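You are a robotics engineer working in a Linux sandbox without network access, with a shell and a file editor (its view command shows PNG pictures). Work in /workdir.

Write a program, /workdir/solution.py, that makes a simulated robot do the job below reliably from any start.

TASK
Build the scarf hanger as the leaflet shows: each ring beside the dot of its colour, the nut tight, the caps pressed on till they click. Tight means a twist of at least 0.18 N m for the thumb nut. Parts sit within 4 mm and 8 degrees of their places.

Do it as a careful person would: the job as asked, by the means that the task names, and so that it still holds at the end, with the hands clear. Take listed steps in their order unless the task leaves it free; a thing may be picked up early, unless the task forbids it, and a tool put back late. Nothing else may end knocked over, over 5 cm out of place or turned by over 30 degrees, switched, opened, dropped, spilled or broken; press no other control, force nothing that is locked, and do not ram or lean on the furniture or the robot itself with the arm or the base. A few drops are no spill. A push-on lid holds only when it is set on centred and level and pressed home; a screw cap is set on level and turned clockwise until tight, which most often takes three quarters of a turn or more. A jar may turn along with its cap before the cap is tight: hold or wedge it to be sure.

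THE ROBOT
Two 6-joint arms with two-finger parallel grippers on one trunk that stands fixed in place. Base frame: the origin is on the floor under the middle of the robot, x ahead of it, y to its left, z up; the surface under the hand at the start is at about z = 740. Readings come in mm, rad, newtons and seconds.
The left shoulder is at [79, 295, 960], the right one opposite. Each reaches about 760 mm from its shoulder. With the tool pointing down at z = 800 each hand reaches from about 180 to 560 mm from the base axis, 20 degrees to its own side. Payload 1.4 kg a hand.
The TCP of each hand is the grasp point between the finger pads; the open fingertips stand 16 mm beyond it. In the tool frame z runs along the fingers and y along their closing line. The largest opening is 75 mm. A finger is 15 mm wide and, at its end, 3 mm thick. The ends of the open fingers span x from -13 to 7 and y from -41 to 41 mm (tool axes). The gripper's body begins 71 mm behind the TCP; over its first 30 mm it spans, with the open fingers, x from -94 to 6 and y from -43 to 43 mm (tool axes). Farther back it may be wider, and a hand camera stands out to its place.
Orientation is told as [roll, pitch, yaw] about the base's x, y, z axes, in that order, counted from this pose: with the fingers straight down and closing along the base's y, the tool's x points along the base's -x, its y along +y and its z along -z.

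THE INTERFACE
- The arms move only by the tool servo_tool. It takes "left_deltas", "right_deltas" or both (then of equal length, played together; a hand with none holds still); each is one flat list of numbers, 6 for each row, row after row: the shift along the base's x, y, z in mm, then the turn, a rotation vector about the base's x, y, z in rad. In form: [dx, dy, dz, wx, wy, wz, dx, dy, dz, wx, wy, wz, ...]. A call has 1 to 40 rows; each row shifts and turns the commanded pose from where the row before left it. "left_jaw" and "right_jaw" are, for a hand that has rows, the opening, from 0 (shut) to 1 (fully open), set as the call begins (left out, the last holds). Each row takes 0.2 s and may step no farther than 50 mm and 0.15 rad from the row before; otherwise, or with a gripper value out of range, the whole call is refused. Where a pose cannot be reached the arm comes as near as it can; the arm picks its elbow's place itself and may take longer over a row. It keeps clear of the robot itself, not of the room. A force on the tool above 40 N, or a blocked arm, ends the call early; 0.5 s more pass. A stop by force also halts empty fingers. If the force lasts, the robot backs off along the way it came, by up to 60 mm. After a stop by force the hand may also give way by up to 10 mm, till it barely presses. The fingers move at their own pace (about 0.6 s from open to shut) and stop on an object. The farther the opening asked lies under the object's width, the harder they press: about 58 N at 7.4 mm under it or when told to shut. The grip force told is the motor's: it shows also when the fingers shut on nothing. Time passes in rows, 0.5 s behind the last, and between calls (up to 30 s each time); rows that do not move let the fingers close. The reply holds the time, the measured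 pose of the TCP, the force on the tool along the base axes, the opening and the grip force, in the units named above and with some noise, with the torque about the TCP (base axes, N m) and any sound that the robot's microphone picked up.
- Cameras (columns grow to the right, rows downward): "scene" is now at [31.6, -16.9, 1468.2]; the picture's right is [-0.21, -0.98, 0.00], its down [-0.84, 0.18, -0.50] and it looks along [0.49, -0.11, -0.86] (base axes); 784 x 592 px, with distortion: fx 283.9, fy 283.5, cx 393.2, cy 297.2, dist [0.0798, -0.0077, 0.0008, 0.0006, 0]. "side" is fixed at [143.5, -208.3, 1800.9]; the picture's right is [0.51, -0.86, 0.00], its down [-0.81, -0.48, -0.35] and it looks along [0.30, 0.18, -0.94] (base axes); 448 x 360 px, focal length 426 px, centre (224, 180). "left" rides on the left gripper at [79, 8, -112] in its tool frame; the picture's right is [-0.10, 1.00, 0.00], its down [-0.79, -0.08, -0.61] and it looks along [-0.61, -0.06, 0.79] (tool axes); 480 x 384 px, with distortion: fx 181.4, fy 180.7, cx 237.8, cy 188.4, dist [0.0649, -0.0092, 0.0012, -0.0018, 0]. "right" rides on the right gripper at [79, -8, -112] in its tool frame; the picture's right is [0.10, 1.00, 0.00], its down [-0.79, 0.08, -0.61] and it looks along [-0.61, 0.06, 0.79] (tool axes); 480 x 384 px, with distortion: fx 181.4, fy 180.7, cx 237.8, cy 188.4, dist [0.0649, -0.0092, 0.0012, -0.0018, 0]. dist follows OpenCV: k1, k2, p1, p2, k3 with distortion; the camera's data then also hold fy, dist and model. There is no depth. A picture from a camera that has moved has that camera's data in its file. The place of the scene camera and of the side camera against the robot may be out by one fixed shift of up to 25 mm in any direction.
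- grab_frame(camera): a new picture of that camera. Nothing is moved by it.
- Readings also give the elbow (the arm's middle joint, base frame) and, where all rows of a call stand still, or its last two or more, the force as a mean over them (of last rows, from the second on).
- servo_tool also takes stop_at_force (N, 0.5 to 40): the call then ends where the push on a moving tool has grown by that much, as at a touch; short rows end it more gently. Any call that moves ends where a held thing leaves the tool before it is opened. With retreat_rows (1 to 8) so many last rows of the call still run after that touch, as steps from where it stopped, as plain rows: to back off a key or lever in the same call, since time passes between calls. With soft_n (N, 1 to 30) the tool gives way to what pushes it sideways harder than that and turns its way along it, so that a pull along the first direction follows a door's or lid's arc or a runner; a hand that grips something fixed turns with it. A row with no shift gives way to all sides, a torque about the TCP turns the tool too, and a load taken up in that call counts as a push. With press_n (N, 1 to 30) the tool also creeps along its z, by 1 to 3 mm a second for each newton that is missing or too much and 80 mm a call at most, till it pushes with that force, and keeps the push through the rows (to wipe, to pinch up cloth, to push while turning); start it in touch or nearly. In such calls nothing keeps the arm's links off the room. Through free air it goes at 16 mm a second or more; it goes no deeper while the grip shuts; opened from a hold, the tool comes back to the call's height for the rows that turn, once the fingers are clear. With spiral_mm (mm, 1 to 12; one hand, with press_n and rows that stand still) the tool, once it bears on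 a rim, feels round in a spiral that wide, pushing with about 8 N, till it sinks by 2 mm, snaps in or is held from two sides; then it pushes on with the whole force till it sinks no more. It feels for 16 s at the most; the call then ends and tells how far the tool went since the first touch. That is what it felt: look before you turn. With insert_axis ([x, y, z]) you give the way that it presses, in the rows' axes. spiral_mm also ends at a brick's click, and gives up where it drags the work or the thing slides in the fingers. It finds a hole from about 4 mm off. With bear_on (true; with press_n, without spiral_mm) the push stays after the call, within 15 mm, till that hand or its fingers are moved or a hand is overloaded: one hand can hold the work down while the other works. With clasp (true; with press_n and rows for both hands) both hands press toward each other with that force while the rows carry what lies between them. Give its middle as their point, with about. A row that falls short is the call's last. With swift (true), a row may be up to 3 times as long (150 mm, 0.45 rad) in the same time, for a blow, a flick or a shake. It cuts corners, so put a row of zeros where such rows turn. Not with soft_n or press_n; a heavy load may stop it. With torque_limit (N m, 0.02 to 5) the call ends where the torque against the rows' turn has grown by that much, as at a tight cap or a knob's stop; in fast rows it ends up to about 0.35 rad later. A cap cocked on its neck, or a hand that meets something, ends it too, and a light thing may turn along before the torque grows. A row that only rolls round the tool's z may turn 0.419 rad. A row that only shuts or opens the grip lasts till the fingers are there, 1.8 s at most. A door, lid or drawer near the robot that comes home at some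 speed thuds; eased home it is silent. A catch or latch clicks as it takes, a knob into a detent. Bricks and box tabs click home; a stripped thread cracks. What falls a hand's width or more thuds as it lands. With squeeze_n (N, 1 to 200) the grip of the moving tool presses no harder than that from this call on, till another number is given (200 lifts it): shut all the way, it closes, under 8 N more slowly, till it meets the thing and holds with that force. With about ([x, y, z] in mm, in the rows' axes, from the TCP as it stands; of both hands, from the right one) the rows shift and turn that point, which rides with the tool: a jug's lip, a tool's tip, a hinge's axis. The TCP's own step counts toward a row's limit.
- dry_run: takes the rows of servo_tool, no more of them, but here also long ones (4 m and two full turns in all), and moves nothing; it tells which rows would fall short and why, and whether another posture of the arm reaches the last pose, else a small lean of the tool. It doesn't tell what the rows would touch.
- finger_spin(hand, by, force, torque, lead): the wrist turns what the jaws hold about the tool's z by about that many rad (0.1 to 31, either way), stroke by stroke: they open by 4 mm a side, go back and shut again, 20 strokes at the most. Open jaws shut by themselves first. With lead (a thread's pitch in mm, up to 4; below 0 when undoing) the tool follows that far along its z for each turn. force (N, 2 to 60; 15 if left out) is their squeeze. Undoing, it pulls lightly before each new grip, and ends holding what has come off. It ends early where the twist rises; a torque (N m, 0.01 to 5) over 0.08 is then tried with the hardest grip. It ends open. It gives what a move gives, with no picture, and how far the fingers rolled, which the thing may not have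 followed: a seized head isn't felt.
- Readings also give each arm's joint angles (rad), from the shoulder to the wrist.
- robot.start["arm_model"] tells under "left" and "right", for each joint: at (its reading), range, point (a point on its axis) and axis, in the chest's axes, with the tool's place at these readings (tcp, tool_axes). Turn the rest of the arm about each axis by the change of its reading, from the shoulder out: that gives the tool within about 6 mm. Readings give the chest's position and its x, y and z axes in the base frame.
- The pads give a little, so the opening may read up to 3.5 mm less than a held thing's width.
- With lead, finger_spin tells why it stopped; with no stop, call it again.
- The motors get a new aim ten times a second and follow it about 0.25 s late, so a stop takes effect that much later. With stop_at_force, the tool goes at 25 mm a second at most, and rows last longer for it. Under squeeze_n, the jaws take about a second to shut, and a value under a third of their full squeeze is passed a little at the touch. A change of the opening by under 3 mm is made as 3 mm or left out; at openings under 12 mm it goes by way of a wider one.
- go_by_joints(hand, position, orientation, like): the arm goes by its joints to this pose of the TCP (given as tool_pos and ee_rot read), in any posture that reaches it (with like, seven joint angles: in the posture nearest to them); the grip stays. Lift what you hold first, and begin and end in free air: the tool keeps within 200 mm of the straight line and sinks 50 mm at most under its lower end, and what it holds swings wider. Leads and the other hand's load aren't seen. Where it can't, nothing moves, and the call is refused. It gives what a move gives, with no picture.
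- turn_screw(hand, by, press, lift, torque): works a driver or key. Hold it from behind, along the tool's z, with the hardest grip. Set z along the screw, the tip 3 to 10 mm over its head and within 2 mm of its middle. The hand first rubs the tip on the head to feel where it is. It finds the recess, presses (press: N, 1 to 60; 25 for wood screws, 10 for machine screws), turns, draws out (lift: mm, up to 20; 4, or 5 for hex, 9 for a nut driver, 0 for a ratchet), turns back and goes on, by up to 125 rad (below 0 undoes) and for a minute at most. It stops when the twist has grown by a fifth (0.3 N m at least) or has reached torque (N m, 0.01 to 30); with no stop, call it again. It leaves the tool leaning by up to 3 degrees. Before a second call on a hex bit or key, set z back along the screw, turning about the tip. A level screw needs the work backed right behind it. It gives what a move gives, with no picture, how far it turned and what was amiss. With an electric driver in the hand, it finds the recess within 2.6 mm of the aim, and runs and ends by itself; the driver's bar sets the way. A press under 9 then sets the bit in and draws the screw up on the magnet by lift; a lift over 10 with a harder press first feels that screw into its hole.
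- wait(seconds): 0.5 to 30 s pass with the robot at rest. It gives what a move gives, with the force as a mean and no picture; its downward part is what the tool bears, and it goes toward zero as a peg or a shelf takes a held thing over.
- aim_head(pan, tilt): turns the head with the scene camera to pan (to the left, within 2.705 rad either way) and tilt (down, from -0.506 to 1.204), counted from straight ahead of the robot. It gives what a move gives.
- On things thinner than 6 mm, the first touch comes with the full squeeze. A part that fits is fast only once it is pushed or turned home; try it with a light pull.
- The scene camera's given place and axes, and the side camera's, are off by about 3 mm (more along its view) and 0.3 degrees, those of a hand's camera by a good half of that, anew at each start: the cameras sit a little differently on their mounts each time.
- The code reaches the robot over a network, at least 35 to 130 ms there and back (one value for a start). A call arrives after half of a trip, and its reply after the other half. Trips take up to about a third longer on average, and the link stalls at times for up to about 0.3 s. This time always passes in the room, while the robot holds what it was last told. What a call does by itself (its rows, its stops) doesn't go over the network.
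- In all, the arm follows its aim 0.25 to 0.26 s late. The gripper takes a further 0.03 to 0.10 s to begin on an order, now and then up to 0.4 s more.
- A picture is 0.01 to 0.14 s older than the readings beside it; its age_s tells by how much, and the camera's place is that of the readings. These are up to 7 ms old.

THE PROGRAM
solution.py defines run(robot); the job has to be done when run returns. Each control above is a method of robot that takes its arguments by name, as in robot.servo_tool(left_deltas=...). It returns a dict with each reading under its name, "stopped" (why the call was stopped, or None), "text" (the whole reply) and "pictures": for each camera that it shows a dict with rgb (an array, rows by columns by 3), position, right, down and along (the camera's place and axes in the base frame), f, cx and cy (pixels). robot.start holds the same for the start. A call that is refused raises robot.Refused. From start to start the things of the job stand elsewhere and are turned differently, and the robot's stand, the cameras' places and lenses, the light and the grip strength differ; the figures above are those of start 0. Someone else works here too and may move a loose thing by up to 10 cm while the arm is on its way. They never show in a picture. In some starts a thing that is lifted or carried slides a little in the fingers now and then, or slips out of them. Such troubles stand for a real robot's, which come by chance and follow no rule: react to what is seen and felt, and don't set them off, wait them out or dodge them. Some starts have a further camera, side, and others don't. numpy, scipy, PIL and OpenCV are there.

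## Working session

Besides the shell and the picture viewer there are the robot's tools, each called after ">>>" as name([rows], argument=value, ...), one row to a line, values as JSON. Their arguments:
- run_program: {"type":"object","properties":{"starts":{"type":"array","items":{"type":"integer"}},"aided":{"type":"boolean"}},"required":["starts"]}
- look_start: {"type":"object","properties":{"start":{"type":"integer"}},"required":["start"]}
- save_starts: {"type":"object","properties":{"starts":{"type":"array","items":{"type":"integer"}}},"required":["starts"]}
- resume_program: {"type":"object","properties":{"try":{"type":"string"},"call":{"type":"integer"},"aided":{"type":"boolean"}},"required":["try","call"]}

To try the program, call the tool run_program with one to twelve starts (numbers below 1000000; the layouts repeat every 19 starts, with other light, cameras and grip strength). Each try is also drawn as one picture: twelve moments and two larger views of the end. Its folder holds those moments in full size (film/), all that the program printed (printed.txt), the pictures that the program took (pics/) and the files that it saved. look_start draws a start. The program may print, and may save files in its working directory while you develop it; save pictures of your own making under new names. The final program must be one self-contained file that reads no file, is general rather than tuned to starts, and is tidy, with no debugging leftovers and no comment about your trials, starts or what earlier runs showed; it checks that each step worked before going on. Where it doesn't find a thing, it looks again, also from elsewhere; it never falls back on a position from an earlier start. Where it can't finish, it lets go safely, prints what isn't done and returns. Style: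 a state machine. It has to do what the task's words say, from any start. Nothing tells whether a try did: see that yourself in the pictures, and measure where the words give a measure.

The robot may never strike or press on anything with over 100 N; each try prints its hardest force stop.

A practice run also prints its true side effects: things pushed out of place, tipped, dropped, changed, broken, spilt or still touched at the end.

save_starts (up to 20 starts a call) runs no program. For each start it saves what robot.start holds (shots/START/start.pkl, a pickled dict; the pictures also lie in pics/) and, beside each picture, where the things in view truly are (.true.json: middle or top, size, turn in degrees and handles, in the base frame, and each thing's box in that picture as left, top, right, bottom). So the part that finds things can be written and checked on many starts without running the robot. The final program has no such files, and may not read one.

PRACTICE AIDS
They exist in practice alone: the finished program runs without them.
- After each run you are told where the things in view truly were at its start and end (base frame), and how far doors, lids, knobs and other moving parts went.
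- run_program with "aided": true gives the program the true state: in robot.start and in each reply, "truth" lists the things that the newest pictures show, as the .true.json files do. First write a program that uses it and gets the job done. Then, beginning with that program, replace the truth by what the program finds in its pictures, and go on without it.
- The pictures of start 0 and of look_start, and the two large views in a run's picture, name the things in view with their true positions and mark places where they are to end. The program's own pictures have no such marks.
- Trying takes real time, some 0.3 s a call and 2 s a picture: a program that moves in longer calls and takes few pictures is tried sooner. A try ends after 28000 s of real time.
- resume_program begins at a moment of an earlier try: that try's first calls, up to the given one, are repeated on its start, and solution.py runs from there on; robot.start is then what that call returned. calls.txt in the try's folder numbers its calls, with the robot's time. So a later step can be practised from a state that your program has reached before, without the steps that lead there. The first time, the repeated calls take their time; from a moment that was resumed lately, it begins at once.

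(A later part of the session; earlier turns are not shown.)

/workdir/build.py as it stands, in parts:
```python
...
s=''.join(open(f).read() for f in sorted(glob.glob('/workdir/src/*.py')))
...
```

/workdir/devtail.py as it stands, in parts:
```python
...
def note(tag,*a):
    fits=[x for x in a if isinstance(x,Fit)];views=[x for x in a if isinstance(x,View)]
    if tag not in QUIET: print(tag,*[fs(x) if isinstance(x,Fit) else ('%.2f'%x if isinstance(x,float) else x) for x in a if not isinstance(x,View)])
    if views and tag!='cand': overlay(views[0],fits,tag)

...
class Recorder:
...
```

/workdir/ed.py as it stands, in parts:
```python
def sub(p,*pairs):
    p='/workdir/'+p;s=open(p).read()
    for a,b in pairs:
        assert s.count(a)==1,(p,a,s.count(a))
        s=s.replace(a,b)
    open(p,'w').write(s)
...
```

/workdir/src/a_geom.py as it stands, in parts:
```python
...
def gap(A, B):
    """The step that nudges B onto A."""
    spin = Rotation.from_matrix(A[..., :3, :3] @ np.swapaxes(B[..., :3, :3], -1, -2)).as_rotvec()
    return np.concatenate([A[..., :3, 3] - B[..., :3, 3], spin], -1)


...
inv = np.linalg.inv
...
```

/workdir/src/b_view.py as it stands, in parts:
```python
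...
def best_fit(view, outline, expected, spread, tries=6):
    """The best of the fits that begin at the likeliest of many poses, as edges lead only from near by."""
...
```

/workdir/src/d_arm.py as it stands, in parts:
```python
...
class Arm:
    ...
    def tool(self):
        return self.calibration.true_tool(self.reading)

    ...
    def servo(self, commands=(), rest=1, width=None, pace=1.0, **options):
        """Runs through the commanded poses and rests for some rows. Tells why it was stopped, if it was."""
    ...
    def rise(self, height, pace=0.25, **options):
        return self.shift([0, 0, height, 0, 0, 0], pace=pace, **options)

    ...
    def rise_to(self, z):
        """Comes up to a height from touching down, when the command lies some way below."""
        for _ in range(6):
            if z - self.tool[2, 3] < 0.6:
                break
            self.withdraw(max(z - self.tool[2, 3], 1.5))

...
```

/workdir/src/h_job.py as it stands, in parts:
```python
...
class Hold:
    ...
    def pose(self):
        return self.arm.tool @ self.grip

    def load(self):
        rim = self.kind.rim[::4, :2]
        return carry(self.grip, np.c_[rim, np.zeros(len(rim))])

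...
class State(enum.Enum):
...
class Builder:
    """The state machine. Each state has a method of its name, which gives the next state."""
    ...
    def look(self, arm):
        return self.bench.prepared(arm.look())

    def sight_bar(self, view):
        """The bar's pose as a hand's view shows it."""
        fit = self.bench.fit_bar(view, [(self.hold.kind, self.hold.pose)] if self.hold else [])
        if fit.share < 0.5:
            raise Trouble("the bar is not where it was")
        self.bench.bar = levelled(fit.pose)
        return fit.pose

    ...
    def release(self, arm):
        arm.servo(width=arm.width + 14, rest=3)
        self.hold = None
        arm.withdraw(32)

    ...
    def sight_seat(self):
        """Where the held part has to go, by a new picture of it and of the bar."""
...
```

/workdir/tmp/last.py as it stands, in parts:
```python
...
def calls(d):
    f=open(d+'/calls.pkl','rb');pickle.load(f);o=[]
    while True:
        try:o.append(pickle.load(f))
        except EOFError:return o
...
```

```bash
cd /workdir; cat src/f_survey.py src/g_plan.py devtail.py xa.py build.py off.py
```

```text
# ---------------------------------------------------------------- the survey

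def find_bar(view, low, high):
    """The bar's fit in a picture from afar."""
    fits = [seek_bar(view, BAR.outline, T, np.array([10, 10, 10, 0.003, 0.003, 0.04]))
            for _, T in TopView(view, low, high, BAR_TOP).matches(BAR, 3)]
    best = max(fits, key=lambda fit: fit.count, default=None)
    if best is None or best.count < 90:
        raise Trouble("the bar is not in sight")
    return best


def sightings(view, top, kind, count):
    """Up to so many parts of a kind that lie in a top view, the surest first."""
    found = []
    for score, T in top.matches(kind, count + 2):
        fit = Fit(view, kind.outline, T, lying_spread(kind, 4), (2.5, 1.5, 1.5))
        note("cand", kind.name, float(score), fit)
        if score > (0.7 if kind is CAP else 0.38):
            found.append((score + fit.share / 2, Part(kind, levelled(fit.pose))))
    return [part for _, part in sorted(found, key=lambda pair: -pair[0])][:count]


def table_view(bench, view, low=-np.inf, high=np.inf):
    """A top view of the table between low and high, without the hanger."""
    for kind, T in [(BAR, bench.bar)] + bench.seated():
        hide_thing(view, kind, T)
    return TopView(view, np.maximum(low, bench.low - (10, 70)), np.minimum(high, bench.high + (0, 70)))


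def find_parts(bench, view):
    """Renews the list of loose parts from a view of the whole table. What it hides stays as it was known."""
    top, wanted, parts = table_view(bench, view), [seat.kind for seat in bench.seats if not seat.filled], []
    for kind in dict.fromkeys(wanted):
        found = sightings(view, top, kind, wanted.count(kind))
        found += [part for part in bench.parts if part.kind is kind and not top.shows(part.place)
                  and all(norm(part.place - other.place) > 12 for other in found)]
        parts += found[:wanted.count(kind)]
    bench.parts = parts


def outlooks(bench, arm, low, high, marks, slack):
    """Free stances between low and high, and which of the marks the hand's camera shows well from each."""
    stances = np.random.default_rng(0).uniform(low, high, (5000, 5))
    stances = stances[bench.obstacles(slack=slack).allow(arm.hand, stances, WIDE_OPEN, room=0.15)][:400]
    shown = []
    for tool in tool_at(stances):
        view = arm.masked(arm.lens, tool, WIDE_OPEN)
        bench.hide_leaflet(view)
        shown.append(view.shows(view.project(marks), 25) & (norm(marks - view.pose[:3, 3], axis=1) < 300))
    return stances, np.array(shown)


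def calibration_stances(bench, arm):
    """Stances as unlike as can be that show much of the bar, the one farthest from the leaflet first."""
    x, y = bench.bar[:2, 3]
    stances, shown = outlooks(bench, arm, (x - 220, y - 280, 55, -2.6, -0.1), (x + 120, y + 280, 120, 2.6, 0.45),
                              carry(bench.bar, BAR.outline[:, [0, 1, 5]]), WIDE)
    stances = stances[shown.sum(1) >= min(120, np.quantile(shown.sum(1), 0.8))]
    joints = inverse(arm.hand, tool_at(stances)) * [2, 2, 2, 1.5, 2, 0.7]
    chosen = [int(np.argmin(stances[:, 0]))]
    while len(chosen) < 7:
        chosen.append(int(norm(joints[:, None] - joints[chosen], axis=-1).min(1).argmax()))
    tour = [chosen.pop(0)]
    while chosen:
        tour.append(chosen.pop(int(effort(stances[chosen], stances[tour[-1]]).argmin())))
    return stances[tour]


# ---------------------------------------------------------------- planning

PITCHES = np.radians([0, 8, 16, 24, 32, 40, 47])
GRIP_HEIGHT, LOOK_HEIGHT = 2.0, 30.0


def grasps_round(middle, radius, width, degrees):
    """Grasps as (x, y, tool yaw, width) that close toward the middle of a circle, both ways round."""
    return [(*(middle + radius * np.array([np.cos(a), np.sin(a)])), a + side, width)
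            for a in np.radians(degrees) for side in (-np.pi / 2, np.pi / 2)]


RING_GRASPS = np.array(grasps_round(RING_MIDDLE, 0, 2 * RING_OUT, range(-48, 49, 12))
                       + grasps_round(RING_MIDDLE, (RING_OUT + RING_IN) / 2, RING_OUT - RING_IN, range(-210, 31, 15)))
BAR_GRASPS = np.array([(side * x, (back - 37.5) / 2, yaw, back + 37.5)
                       for x, back in ((117, 16), (182, 0)) for side in (-1, 1) for yaw in (0, np.pi)])
GRASPS = {BAR: BAR_GRASPS,
          HOOK: np.array(grasps_round(BOW_MIDDLE, (BOW_OUT + BOW_IN) / 2, BOW_OUT - BOW_IN, range(-10, 171, 12))),
          **{ring: RING_GRASPS for ring in RINGS.values()},
          **{kind: np.array(grasps_round(np.zeros(2), 0, width, range(0, 180, 12)))
             for kind, width in ((DISC, 36), (NUT, 28), (CAP, 17))}}


def opening(width):
    return np.minimum(width + 18, WIDE_OPEN)


def grasp_stances(poses, grasps, pitches):
    """Stances by pose, grasp and pitch."""
    stances = np.zeros(poses.shape[:-2] + (len(grasps), len(pitches), 5))
    stances[..., :3] = carry(poses, np.c_[grasps[:, :2], np.full(len(grasps), GRIP_HEIGHT - TABLE)])[..., None, :]
    stances[..., 3] = wrapped(yaw_of(poses)[..., None] + grasps[:, 2])[..., None]
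    stances[..., 4] = pitches
    return stances


def handling_costs(hand, kind, poses, obstacles, room=0.06):
    """How awkward it is to take or set down a part, by pose, grasp and pitch."""
    grasps = GRASPS[kind]
    stances = grasp_stances(poses, grasps, PITCHES)
    allowed = np.zeros(stances.shape[:-1], bool)
    for width in set(grasps[:, 3]):
        some = stances[:, grasps[:, 3] == width]
        allowed[:, grasps[:, 3] == width] = obstacles.allow(hand, some, opening(width), room=room)
    above = stances[allowed] + (0, 0, LOOK_HEIGHT, 0, 0)
    allowed[allowed] = obstacles.allow(hand, above, opening(grasps[:, 3].min()), room=room - 0.03)
    cramp = np.maximum(0.35 - joint_room(inverse(hand, tool_at(stances))), 0)
    return np.where(allowed, (PITCHES / 0.8) ** 2 + cramp, np.inf)


@functools.cache
def seating_costs(arm, kind):
    """What it adds, by grasp and pitch, to have to bring a part's hole exactly over its pin."""
    grasps, costs = GRASPS[kind], 3 * (PITCHES / 0.8) ** 2
    if kind.is_round:
        return costs
    costs = np.tile(costs, (len(grasps), 1))
    tab = np.c_[box_points(-9, 9, -9, 9), np.full(4, 11)]
    for width in set(grasps[:, 3]):
        view = arm.masked(arm.lens, np.eye(4), width)
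        grips = inv(tool_at(grasp_stances(flat(0, 0), grasps[grasps[:, 3] == width], PITCHES))) @ flat(0, 0)
        hidden = 1 - view.shows(view.project(carry(grips, tab)), 12).mean(-1)
        sight = carry(inv(grips), [view.pose[:3, 3]])[..., 0, :]
        slant = norm(sight[..., :2], axis=-1) / sight[..., 2]
        costs[grasps[:, 3] == width] += 4 * hidden + 0.25 * slant ** 2
    return costs


def footprint(kind, margin):
    """Points that cover a part and a margin round it."""
    corners = np.vstack([piece[::2] if len(piece) > 8 else piece for piece in kind.pieces])
    corners = np.vstack([corners, kind.middle[:2], (0, 0)])
    points = (corners[:, None] + np.vstack([disc_points((0, 0), margin, 6), (0, 0)])).reshape(-1, 2)
    return np.c_[points, np.zeros(len(points))]


def lies_in(zone, part):
    return not zone.clear(carry(levelled(part.pose), footprint(part.kind, 0)) + UP)


def free_spots(bench, kind, obstacles, count):
    """Some poses in which a part may be laid on the table, those that both arms reach first."""
    chance = np.random.default_rng(0)
    places = chance.uniform(np.r_[bench.low, -np.pi], np.r_[bench.high, np.pi], (6000, 3))
    nearer, farther = np.sort([norm(places[:, :2] - ARM_BASE[hand][:2], axis=1) for hand in HANDS], 0)
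    places = places[np.argsort(np.maximum(farther, 560) + chance.exponential(150, len(places)) + 999 * (nearer > 540))]
    poses = flat(places[:, 0], places[:, 1], places[:, 2] * (not kind.is_round))
    points = carry(poses, footprint(kind, 9)) + UP
    return poses[obstacles.clear(points) & (bench.overhang(points) < -6)][:count]


class Hop:
    """One carry of a part: by which arm and grasp, and to which pose on the table or to which seat."""

    def __init__(self, part, arm, grasp, pitch, goal, end_grasp, seat, cost):
        self.part, self.arm, self.grasp, self.pitch = part, arm, grasp, pitch
        self.goal, self.end_grasp, self.seat, self.cost = goal, end_grasp, seat, cost


def plan_hop(bench, arms, part, zone, seat=None, slack=0):
    """The first carry of the easiest chain that takes a part to its seat, by way of up to two spots on the
    table where it changes hands or grasp. Without a seat, the carry to a spot outside the zone."""
    kind, obstacles, roomy = part.kind, bench.obstacles(part, slack), bench.obstacles(part, ROOMY)
    taken = Obstacles(np.maximum(roomy.heights, zone.heights))
    known = np.array([part.pose] + ([bench.bar @ seat.pose] if seat else []))
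    for spot_count in (0, 160, 400) if seat else (160, 400):
        poses = np.r_[known, free_spots(bench, kind, taken, spot_count)]
        spots = slice(len(known), None)
        costs = np.stack([np.r_[handling_costs(arm.hand, kind, known, obstacles),
                                handling_costs(arm.hand, kind, poses[spots], roomy, room=0.16)] for arm in arms], 1)
        to_go = np.full(len(poses), np.inf)
        if seat:
            costs[1] += [np.broadcast_to(seating_costs(arm, kind), costs.shape[2:]) for arm in arms]
            to_go[1] = 0
        else:
            to_go[spots] = norm(poses[spots, :2, 3] - part.pose[:2, 3], axis=1) / 500
        # A round part need not be set down with the yaw that it was taken with.
        links = costs.min(2, keepdims=True) if kind.is_round else costs
        shape, links = links.shape, links.reshape(len(poses), -1)
        for _ in range(2 if seat else 0):
            to_go[spots] = 1 + (links[spots] + (links + to_go[:, None]).min(0)).min(1)
        totals = 1 + links[0] + links + to_go[:, None]
        if totals.min() < (5 if spot_count else 2.2):
            break
    if not np.isfinite(totals.min()):
        return None
    node, k, first, pitch = np.unravel_index(totals.argmin(), shape)
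    last = first
    if kind.is_round:
        yaws = GRASPS[kind][:, 2]
        twist = np.abs(wrapped(yaws + yaw_of(poses[node]) - (yaws + yaw_of(poses[0]))[:, None]))
        both = costs[0, k, :, pitch, None] + costs[node, k, :, pitch] + 0.02 * twist
        first, last = np.unravel_index(both.argmin(), both.shape)
    return Hop(part, arms[k], GRASPS[kind][first], PITCHES[pitch], poses[node], GRASPS[kind][last],
               seat if node < len(known) else None, totals.min())


def plan_slide(bench, arms, site, obstacles):
    """The easiest way to slide the bar to a site."""
    way = slide(bench.bar, site, 4)
    costs = np.array([handling_costs(arm.hand, BAR, way, obstacles).max(0) for arm in arms])
    costs += np.abs(BAR_GRASPS[:, :1]) / 300
    k, grasp, pitch = np.unravel_index(costs.argmin(), costs.shape)
    return Hop(None, arms[k], BAR_GRASPS[grasp], PITCHES[pitch], site, BAR_GRASPS[grasp], None, costs.min())


SPIN_RADIUS, NUT_GRIP_HEIGHT, NUT_OPENING = 116.0, BAR_TOP + DISC_TOP + 3, 42.0


def longest_stroke(hand, stud, obstacles):
    """The widest range of yaws through which a hand can turn over the stud."""
    yaws = np.arange(-3.1, 3.1, 0.1)
    stances = np.stack(np.broadcast_arrays(*stud[:2], NUT_GRIP_HEIGHT, yaws, 0.0), -1)
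    free = (obstacles.allow(hand, stances, NUT_OPENING, room=0.1)
            & obstacles.allow(hand, at_height(stances, 50), NUT_OPENING, room=0.03))
    runs = np.flatnonzero(np.diff(np.r_[0, free, 0])).reshape(-1, 2)
    first, end = max(runs, key=np.diff, default=(0, 1))
    return yaws[first], yaws[end - 1]


def steadying_stance(hand, bar, stud, obstacles):
    """Where a hand can best hold its end of the bar down, clear of the hand that turns the nut."""
    obstacles = Obstacles(obstacles.heights)
    obstacles.add(disc_points(stud[:2], SPIN_RADIUS), 2000, 16)
    end = 184 * np.sign(bar[1, 0] * ARM_BASE[hand][1])
    spots = np.array([(end, -20, yaw, 0) for yaw in np.radians(range(0, 360, 15))])
    stances = at_height(grasp_stances(bar, spots, PITCHES).reshape(-1, 5), BAR_TOP + 4)
    stances = stances[obstacles.allow(hand, stances, 0, room=0.1)
                      & obstacles.allow(hand, at_height(stances, 40), 0, room=0.03)]
    if not len(stances):
        return None
    nearest = norm(carry(tool_at(stances), PALM)[..., :2] - stud[:2], axis=-1).min(-1)
    room = joint_room(inverse(hand, tool_at(stances)))
    return stances[np.argmin(stances[:, 4] + 2 * np.maximum(0.4 - room, 0) + np.maximum(165 - nearest, 0) / 30)]


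class Tightening:
    """How one arm turns the nut, from the high yaw to the low one, while its peer holds the bar."""

    def __init__(self, arm, bar, obstacles):
        self.arm, self.stud = arm, carry(bar, [[0, STUD_Y, 0]])[0]
        self.low, self.high = longest_stroke(arm.hand, self.stud, obstacles)
        self.steady = steadying_stance(arm.peer.hand, bar, self.stud, obstacles)
        possible = self.steady is not None and self.high - self.low > 0.8
        self.cost = 4 / (self.high - self.low) - 1 + self.steady[4] if possible else np.inf


def building_cost(bench, arms, site, seats):
    """How awkward it is to fill these seats with the bar at a site."""
    clamped = bench.seats[2].done
    shapes = [carry(site @ seat.pose, footprint(seat.kind, 0)) for seat in bench.seats if seat.filled or seat in seats]
    overhang = bench.overhang(np.vstack([carry(site, footprint(BAR, 0))] + shapes[clamped:]))
    points = np.vstack([carry(site, footprint(BAR, 0))] + shapes) + UP
    if overhang > 20 or not bench.fixed[TIGHT].clear(points):
        return np.inf
    cost = max(overhang + 14, 0) / 8 + clamped * max(bench.overhang(points), 0) / 40 + (not bench.fixed[ROOMY].clear(points))
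    for kind in dict.fromkeys(seat.kind for seat in seats):
        poses = np.array([site @ seat.pose for seat in seats if seat.kind is kind])
        costs = [handling_costs(arm.hand, kind, poses, bench.fixed[0]) + seating_costs(arm, kind) for arm in arms]
        cost += np.min(costs, (0, 2, 3)).sum()
        if kind is NUT:
            cost += min(Tightening(arm, site, bench.fixed[0]).cost for arm in arms)
    return cost


def choose_site(bench, arms):
    """Where to go on building: where the bar lies, unless it is much easier elsewhere. The bar may be
    moved again between the work at the stud and the work at the pegs."""
    stages = [[seat for seat in seats if not seat.done] for seats in (bench.seats[:3], bench.seats[3:])]
    now, *later = [seats for seats in stages if seats]

    def cost_at(site, limit):
        cost = building_cost(bench, arms, site, now)
        if cost < limit:
            zone = bench.reserved(site)
            cost += sum(lies_in(zone, part) for part in bench.parts)
            cost += sum(min(building_cost(bench, arms, site, seats), 5) for seats in later)
        return cost

    best, least = bench.bar, cost_at(bench.bar, np.inf)
    x, y, yaw = *bench.bar[:2, 3], yaw_of(bench.bar)
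    sites = np.array([flat(x + dx, y + dy, yaw + share * (np.sign(yaw) * np.pi / 2 - yaw))
                      for dx in range(-180, 141, 10) for dy in (0, -35, 35, -70, 70) for share in (1, 0.5)])
    moves = 2.5 + bar_apart(sites, bench.bar) / 100
    for move, site in sorted(zip(moves, sites), key=lambda pair: pair[0]):
        if move < least:
            cost = move + cost_at(site, least - move)
            if cost < least and np.isfinite(plan_slide(bench, arms, site, bench.fixed[0]).cost):
                best, least = site, cost
    note("site", least, gap(best, bench.bar))
    return best


def grasp_room(bench, arms, part):
    """The room on the table that a hand would need to take a part if nothing else lay near."""
    costs = np.array([handling_costs(arm.hand, part.kind, part.pose[None], bench.fixed[TIGHT])[0] for arm in arms])
    _, grasp, pitch = np.unravel_index(costs.argmin(), costs.shape)
    grasp = GRASPS[part.kind][grasp]
    tool = tool_at(grasp_stances(part.pose, grasp[None], PITCHES[[pitch]])[0, 0])
    room = Obstacles()
    for point in carry(tool, np.vstack([*fingers(opening(grasp[3])), PALM])):
        if point[2] < TABLE + 18:
            room.add(point[None], 18, 10)
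    return room


def plan_fetch(bench, arms, parts, zone, seat=None):
    """The easiest carry that brings one of the parts nearer to the seat, or without a seat out of the zone.
    That may be to take away a part that lies in the hand's way."""
    for slack in (0, TIGHT):
        hops = [hop for part in parts if (hop := plan_hop(bench, arms, part, zone, seat, slack))]
        if hops:
            return min(hops, key=lambda hop: hop.cost)
    for part in parts:
        room = grasp_room(bench, arms, part)
        both = Obstacles(np.maximum(room.heights, zone.heights))
        for other in bench.parts:
            if other is not part and lies_in(room, other) and (hop := plan_hop(bench, arms, other, both, slack=TIGHT)):
                return hop
    raise Trouble(f"no hand can bring the {parts[0].kind.name} to its place")


# ======== DEV
import pickle, time, base64, zlib, traceback
np.set_printoptions(precision=2, suppress=True, linewidth=190)
_N=[0];QUIET={'  touch','cand','  lag','bar','  stage'}
def checkpoint(b):
    if b.bench: save_state(b)
    print('==',getattr(b.robot,'n',0)+getattr(b.robot,'base',0),b.state.name,'%.0fs'%b.arms[0].reply['time'],'real %.0f'%(time.time()-_T0))
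_T0=time.time()
def overlay(view, fits, tag, k=2):
    im=cv2.resize(np.clip(view.rgb[...,::-1]*110,0,255).astype(np.uint8),None,fx=k,fy=k,interpolation=cv2.INTER_CUBIC)
    im[cv2.resize(view.hidden,None,fx=k,fy=k,interpolation=cv2.INTER_NEAREST)>0,0]+=20
    for f in fits:
        P,_=silhouette(f._outline,f.pose,view.pose[:3,3])
        for u,a,s in zip(view.project(P),f.agree,f.seen):
            if s: cv2.circle(im,tuple(np.round((u+.5)*k-.5).astype(int).tolist()),0,(0,255,0) if a else (0,0,255),-1)
    _N[0]+=1;cv2.imwrite('o%03d_%s.jpg'%(_N[0],tag.replace(' ','_')),im,[1,92,cv2.IMWRITE_JPEG_SAMPLING_FACTOR,cv2.IMWRITE_JPEG_SAMPLING_FACTOR_444])
_fi=Fit.__init__
def _fi2(self,view,outline,*a,**k):
    self._outline=outline;_fi(self,view,outline,*a,**k)
Fit.__init__=_fi2
def fs(f): return 'n%d/%.2f p%s r%s sw%.2f'%(f.count,f.share,f.pose[:3,3],np.degrees(Rotation.from_matrix(f.pose[:3,:3]).as_euler('xyz')),f.swell)
def note(tag,*a):
    fits=[x for x in a if isinstance(x,Fit)];views=[x for x in a if isinstance(x,View)]
    if tag not in QUIET: print(tag,*[fs(x) if isinstance(x,Fit) else ('%.2f'%x if isinstance(x,float) else x) for x in a if not isinstance(x,View)])
    if views and tag!='cand': overlay(views[0],fits,tag)

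KINDS={k.name:k for k in [HOOK,DISC,NUT,CAP,BAR,*RINGS.values()]}
class _P(pickle.Pickler):
    def persistent_id(s,o):
        if isinstance(o,Kind): return o.name
        if isinstance(o,State): return '@s'+o.name
        if o is s.robot: return '@robot'
        if isinstance(o,type) and o.__module__==__name__: return '@c'+o.__name__
        if isinstance(o,type(note)) and o.__module__==__name__: return '@c'+o.__name__
    def reducer_override(s,o):
        if type(o).__module__==__name__ and not isinstance(o,type): return _new,(type(o),),o.__dict__
        return NotImplemented
def _new(c): return object.__new__(c)
class _U(pickle.Unpickler):
    def persistent_load(s,i): return s.robot if i=='@robot' else State[i[2:]] if i[:2]=='@s' else globals()[i[2:]] if i[:2]=='@c' else KINDS[i]
def save_state(b,name=None):
    n=getattr(b.robot,'n',0)+getattr(b.robot,'base',0)
    with open(name or 's%d.pkl'%n,'wb') as f:
        p=_P(f);p.robot=b.robot;fx=b.bench.fixed;b.bench.fixed=None;p.dump((n,{k:v for k,v in b.__dict__.items() if not callable(v)}));b.bench.fixed=fx

def load_state(robot,name):
    u=_U(open(name,'rb'));u.robot=robot;n,d=u.load();robot.base=n;b=_new(Builder);b.__dict__.update(d)
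    b.bench.fixed={m:b.bench.furniture(16+m) for m in (-8,0,8,34)};return b
def tr(a,name):
    return [(t['centre'],t.get('yaw')) for t in a.reply.get('truth',[]) if t['name']==name]
LIMIT=[1800,2700]
class Recorder:
    def __init__(s,robot):
        s.robot=robot;s.start=robot.start;s.Refused=robot.Refused;s.base=0;s.t0=time.time();s.f=open('calls.pkl','wb');pickle.dump(dict(robot.start),s.f);s.n=0
    def __getattr__(s,name):
        def call(**k):
            if s.n>LIMIT[0] or time.time()-s.t0>LIMIT[1]: print('WATCHDOG');raise SystemExit
            r=getattr(s.robot,name)(**k);s.n+=1;pickle.dump((name,k,dict(r)),s.f);s.f.flush();return r
        return call
class Replay:
    class Refused(Exception): pass
    def __init__(s,path,skip=0):
        s.f=open(path,'rb');s.start=pickle.load(s.f);s.n=0;s.base=0
        for _ in range(skip): pickle.load(s.f)
    def __getattr__(s,name):
        def call(**k):
            n,kk,r=pickle.load(s.f);s.n+=1
            if n!=name: raise EOFError('diverged at %d %s %s'%(s.n,n,name))
            return r
        return call
def cap_experiment(b,goal): return State.END
def run(robot):
    Builder(Recorder(robot)).run()
import sys,glob
s=''.join(open(f).read() for f in sorted(glob.glob('/workdir/src/*.py')))
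s+=open('/workdir/devtail.py').read()
for f in sys.argv[1:]: s+=open(f).read()
open('/workdir/solution.py','w').write(s);compile(s,'solution.py','exec')
"""python3 off.py RUN_DIR CALL STATE [nstates]: replay from a checkpoint with current sources"""
import sys,glob,os
for f in sorted(glob.glob('/workdir/src/*.py'))+['/workdir/devtail.py']: exec(compile(open(f).read(),f,'exec'))
def resume(d,n,state=None):
    d=os.path.abspath(d);first=min(int(os.path.basename(f)[1:-4]) for f in glob.glob(d+'/s[0-9]*.pkl'));first=first if first>10 else 0
    b=load_state(Replay(d+'/calls.pkl',n-first),d+'/s%d.pkl'%n)
    if state: b.state=State[state]
    return b
def checkpoint(b): print('==',b.state.name)
if __name__=='__main__':
    b=resume(sys.argv[1],int(sys.argv[2]),sys.argv[3]);os.system('rm -rf /workdir/tmp/rp');os.makedirs('/workdir/tmp/rp');os.chdir('/workdir/tmp/rp')
    try:
        for _ in range(int(sys.argv[4])): checkpoint(b);b.state=getattr(b,b.state.name.lower())()
    except (EOFError,Trouble) as e: print('END',e)
```

View /workdir/start0/pics/000_scene.png

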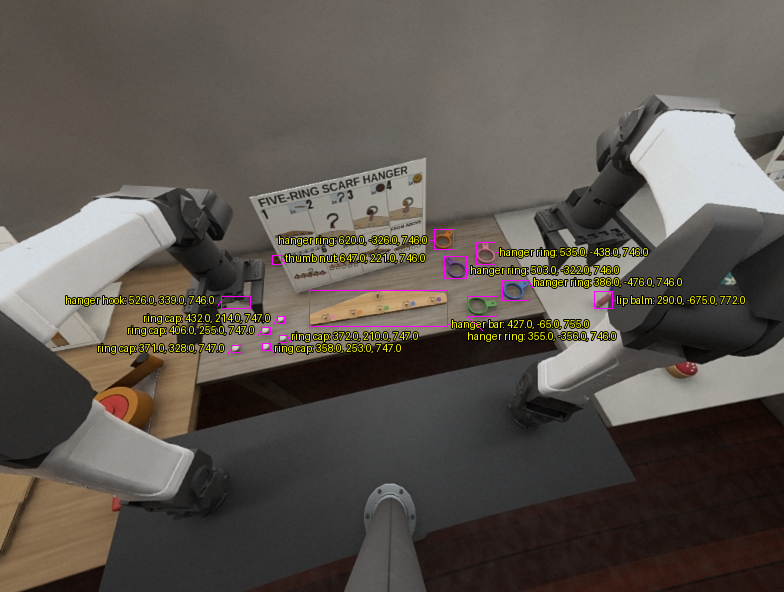

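```bash
cd /workdir; ls runs; ls shots | head -30; python3 - <<'E'
import json,glob
f=sorted(glob.glob('shots/4/**/*.true.json',recursive=True))
print(f)
for t in json.load(open(f[0])) if isinstance(json.load(open(f[0])),list) else json.load(open(f[0])).get('things',[]): print(t)
E
nproc; df -h /workdir | tail -1; du -sh runs
```

```text
002_start10
003_start10
004_start10
004_start14
005_start14
006_start0
007_start0
007_start14
008_start0
009_start0
010_start0
011_start0
012_start0
013_start14
013_start4
014_start14
014_start4
015_start4
016_start4
017_start4
018_start4
019_start4
020_start4
021_start4
022_start4
023_start4
024_start4
024_start7
0
1
10
11
12
13
14
15
16
17
18
2
3
4
5
6
7
8
9
['shots/4/pics/000_left.true.json', 'shots/4/pics/000_right.true.json', 'shots/4/pics/000_scene.true.json', 'shots/4/pics/000_side.true.json']
{'name': 'hanger bar', 'centre': [300.0, 2.0, 755.0], 'size': [400.0, 75.0, 31.0], 'yaw': -90.0, 'tilt': 0, 'foot_top_z': [740.0, 771.0], 'box': [-19, 68, 196, 132]}
{'name': 'hanger ring', 'centre': [409.0, -441.0, 746.0], 'size': [58.0, 82.0, 11.0], 'yaw': -98.0, 'tilt': 0, 'foot_top_z': [740.0, 751.0]}
{'name': 'hanger ring', 'centre': [514.0, -327.0, 746.0], 'size': [58.0, 82.0, 11.0], 'yaw': -66.0, 'tilt': 0, 'foot_top_z': [740.0, 751.0]}
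{'name': 'hanger ring', 'centre': [307.0, -310.0, 746.0], 'size': [58.0, 82.0, 11.0], 'yaw': 8.0, 'tilt': 0, 'foot_top_z': [740.0, 751.0]}
{'name': 'hanger ring', 'centre': [241.0, -430.0, 746.0], 'size': [58.0, 82.0, 11.0], 'yaw': -9.0, 'tilt': 0, 'foot_top_z': [740.0, 751.0]}
{'name': 'hanger ring', 'centre': [401.0, -306.0, 746.0], 'size': [58.0, 82.0, 11.0], 'yaw': 173.0, 'tilt': 0, 'foot_top_z': [740.0, 751.0]}
{'name': 'hanger hook', 'centre': [483.0, 387.0, 746.0], 'size': [58.0, 108.0, 11.0], 'yaw': -67.0, 'tilt': 0, 'foot_top_z': [740.0, 751.0], 'box': [272, 181, 289, 216]}
{'name': 'clamp disc', 'centre': [485.0, 269.0, 744.0], 'size': [36.0, 36.0, 9.0], 'yaw': -32.0, 'tilt': 0, 'foot_top_z': [740.0, 749.0], 'box': [225, 191, 240, 204]}
{'name': 'thumb nut', 'centre': [410.0, 89.0, 746.0], 'size': [28.0, 28.0, 13.0], 'yaw': 44.0, 'tilt': 0, 'foot_top_z': [740.0, 753.0], 'box': [134, 160, 152, 174]}
{'name': 'ring cap', 'centre': [310.0, 300.0, 747.0], 'size': [17.0, 17.0, 14.0], 'yaw': -158.0, 'tilt': 0, 'foot_top_z': [740.0, 753.0], 'box': [248, 116, 258, 128]}
{'name': 'ring cap', 'centre': [250.0, 280.0, 747.0], 'size': [17.0, 17.0, 14.0], 'yaw': -122.0, 'tilt': 0, 'foot_top_z': [740.0, 753.0], 'box': [239, 74, 251, 88]}
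{'name': 'ring cap', 'centre': [262.0, 357.0, 747.0], 'size': [17.0, 17.0, 14.0], 'yaw': 88.0, 'tilt': 0, 'foot_top_z': [740.0, 753.0], 'box': [287, 85, 299, 99]}
{'name': 'ring cap', 'centre': [370.0, 230.0, 747.0], 'size': [17.0, 17.0, 14.0], 'yaw': -27.0, 'tilt': 0, 'foot_top_z': [740.0, 753.0], 'box': [210, 147, 219, 157]}
{'name': 'ring cap', 'centre': [349.0, 353.0, 747.0], 'size': [17.0, 17.0, 14.0], 'yaw': 45.0, 'tilt': 0, 'foot_top_z': [740.0, 753.0], 'box': [274, 139, 285, 150]}
{'name': 'rolled undercap', 'centre': [110.0, -625.0, 775.0], 'size': [35.0, 35.0, 70.0], 'yaw': -90.0, 'tilt': 0, 'foot_top_z': [740.0, 810.0]}
{'name': 'leaflet', 'centre': [528.0, 2.0, 888.0], 'size': [420.0, 115.0, 296.0], 'yaw': -90.0, 'tilt': 0, 'foot_top_z': [740.0, 1036.0], 'box': [-23, 185, 211, 396]}
2
/dev/vda        252G  3.5G   78G   5% /
1.8G	runs
```

```bash
cd /workdir; head -c 1500 runs/023_start4/calls.txt; echo; grep -il "thud\|click\|sound\|heard" runs/*/*.txt | head; python3 - <<'E'
import pickle,re,collections
seen=collections.Counter()
for d in ['020_start4','022_start4','023_start4','024_start7']:
    try: f=open(f'runs/{d}/calls.pkl','rb')
    except Exception as e: print(e);continue
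    pickle.load(f)
    for i in range(400):
        try: n,k,r=pickle.load(f)
        except Exception: break
        for key in r: seen[key]+=1
        for l in r['text'].split('\n'):
            seen['T:'+re.sub(r'[-\d.]+','#',l)[:110]]+=1
for k,v in seen.items(): print(v,k)
E
rm -f runs/024_start4/calls.pkl; ls runs/024_start4 | wc -l; du -sh runs/024_start4
```

```text
1 3.0 s servo_tool
2 6.0 s servo_tool
3 7.2 s aim_head
4 7.4 s grab_frame
5 11.6 s servo_tool
6 11.8 s grab_frame
7 15.6 s servo_tool
8 15.7 s grab_frame
9 18.9 s servo_tool
10 19.0 s grab_frame
11 23.1 s servo_tool
12 23.2 s grab_frame
13 27.6 s servo_tool
14 27.7 s grab_frame
15 34.0 s servo_tool
16 34.1 s grab_frame
17 38.5 s servo_tool
18 38.6 s grab_frame
19 46.6 s servo_tool
20 50.2 s servo_tool
21 50.3 s grab_frame
22 51.5 s servo_tool
23 51.6 s grab_frame
24 55.6 s servo_tool
25 55.7 s grab_frame
26 59.7 s servo_tool
27 59.8 s grab_frame
28 64.0 s servo_tool
29 64.1 s grab_frame
30 70.5 s servo_tool
31 70.6 s grab_frame
32 73.2 s servo_tool
33 73.3 s grab_frame
34 82.1 s servo_tool
35 82.2 s grab_frame
36 88.2 s servo_tool
37 88.3 s grab_frame
38 90.1 s servo_tool
39 91.4 s servo_tool
40 92.6 s servo_tool
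41 94.3 s servo_tool
42 94.4 s grab_frame
43 96.0 s servo_tool
44 102.5 s servo_tool
45 102.6 s grab_frame
46 104.5 s servo_tool
47 104.6 s grab_frame
48 105.9 s servo_tool
49 106.0 s grab_frame
50 107.3 s servo_tool
51 107.4 s grab_frame
52 109.5 s servo_tool
53 111.7 s servo_tool
54 111.9 s grab_frame
55 113.5 s servo_tool
56 115.2 s servo_tool
57 115.3 s grab_frame
58 122.9 s servo_tool
59 123.1 s grab_frame
60 130.9 s servo_tool
61 131.0 s grab_frame
62 132.8 s servo_tool
63 134.0 s servo_tool
64 135.2 s servo_tool
65 136.9 s servo_tool
66 137.0 s grab_frame
67 138.6 s servo_tool
68 142.8 s servo_tool
69 144.1 s servo_tool
70 145.5 s servo_tool
71 147.2 s servo_t
635 stopped
635 text
530 time
530 left_tool_pos
530 left_ee_rot
530 left_ft_force
309 left_mean force
530 left_torque
530 left_grip_width
530 left_grip_force
530 left_joint angles
530 left_elbow
530 right_tool_pos
530 right_ee_rot
530 right_ft_force
309 right_mean force
530 right_torque
530 right_grip_width
530 right_grip_force
530 right_joint angles
530 right_elbow
429 left joints allow a turn about the tool's z of
530 chest position
530 chest axes
530 head pan, tilt
635 pictures
530 T:time: #
530 T:left_tool_pos: [#, #, #]
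530 T:left_ee_rot: [#, #, #]
530 T:left_ft_force: [#, #, #]
309 T:left_mean force: [#, #, #]
530 T:left_torque: [#, #, #]
530 T:left_grip_width: #
530 T:left_grip_force: #
530 T:left_joint angles: [#, #, #, #, #, #, #]
530 T:left_elbow: [#, #, #]
530 T:right_tool_pos: [#, #, #]
530 T:right_ee_rot: [#, #, #]
530 T:right_ft_force: [#, #, #]
309 T:right_mean force: [#, #, #]
530 T:right_torque: [#, #, #]
530 T:right_grip_width: #
530 T:right_grip_force: #
530 T:right_joint angles: [#, #, #, #, #, #, #]
530 T:right_elbow: [#, #, #]
429 T:left joints allow a turn about the tool's z of: [#, #]
530 T:chest position: [#, #, #]
530 T:chest axes: [[#, #, #], [#, #, #], [#, #, #]]
530 T:head pan, tilt: [#, #]
105 taken
105 T:taken
100 right joints allow a turn about the tool's z of
100 T:right joints allow a turn about the tool's z of: [#, #]
1 stopped in row 21 (right hand)
1 T:stopped in row # (right hand): the torque grew by the amount asked; the commanded pose is now the measured one
109
173M	runs/024_start4
```

```bash
cd /workdir; cat ed.py; cat > xa.py <<'E'
def cap_experiment(b, goal):
    hold, arm, lift = b.hold, b.hold.arm, b.seat.lift
    depth = lambda: goal[2,3] + lift - hold.pose[2,3]
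    F = lambda: np.array(arm.reply[arm.hand+'_mean force'])
    arm.servo(rest=3); note('C0', depth(), F())
    clicked = 0
    for k in range(18):
        stop = arm.rise(-2 if k < 4 else -4, pace=0.06, rest=2)
        note('C', k, depth(), gap(hold.pose, goal)[:2], np.degrees(gap(hold.pose, goal)[3:5]), F(), arm.width, arm.reading[2,3]-arm.command[2,3])
        if k == 3:
            goal = b.sight_seat(); note('Cdepth', depth())
        if clicked or stop: break
        if 'click' in arm.reply['text']: clicked = 1
        if arm.push > 33: break
    goal = b.sight_seat(); note('Cdepth', depth(), clicked)
    arm.rise_to(arm.tool[2, 3] + 0.7)
    b.release(arm)
    seat = b.seat
    seat.filled = True
    view = b.look(arm)
    bar = b.sight_bar(view)
    fit = best_fit(view, seat.kind.outline, bar @ seat.pose, np.array([0.5, 0.5, 3, 0.04, 0.04, 0.04]))
    note("SEATED", seat.kind.name, fit, view, gap(inv(bar) @ fit.pose, seat.pose))
    seat.done = True; b.setbacks = 0
    return State.SURVEY
def run(robot):
    try: Builder(Recorder(robot)).run()
    except Exception: traceback.print_exc(file=__import__('sys').stdout)
    print('\n'*3)
E
python3 - <<'E'
from ed import *
sub('devtail.py',("r=getattr(s.robot,name)(**k);s.n+=1;pickle.dump((name,k,dict(r)),s.f);s.f.flush();return r",
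"""r=getattr(s.robot,name)(**k);s.n+=1;pickle.dump((name,k,dict(r)),s.f);s.f.flush()
            for l in r['text'].split('\\n'):
                if not l.startswith(('time','left_','right_','left j','right j','chest','head pan','taken','truth')): print('  TEXT',s.n+s.base,l[:160])
            return r"""))
sub('src/h_job.py',("arm.servo(width=arm.width + 14, rest=3)","arm.servo(width=arm.width + 14, rest=3, squeeze_n=200)"))
E
python3 build.py xa.py
```

```text
def sub(p,*pairs):
    p='/workdir/'+p;s=open(p).read()
    for a,b in pairs:
        assert s.count(a)==1,(p,a,s.count(a))
        s=s.replace(a,b)
    open(p,'w').write(s)
def cut(p,a,b,new):
    p='/workdir/'+p;s=open(p).read();assert s.count(a)==1,(a,s.count(a));i=s.index(a);j=s.index(b,i+1) if b else len(s)
    open(p,'w').write(s[:i]+new+s[j:])
```

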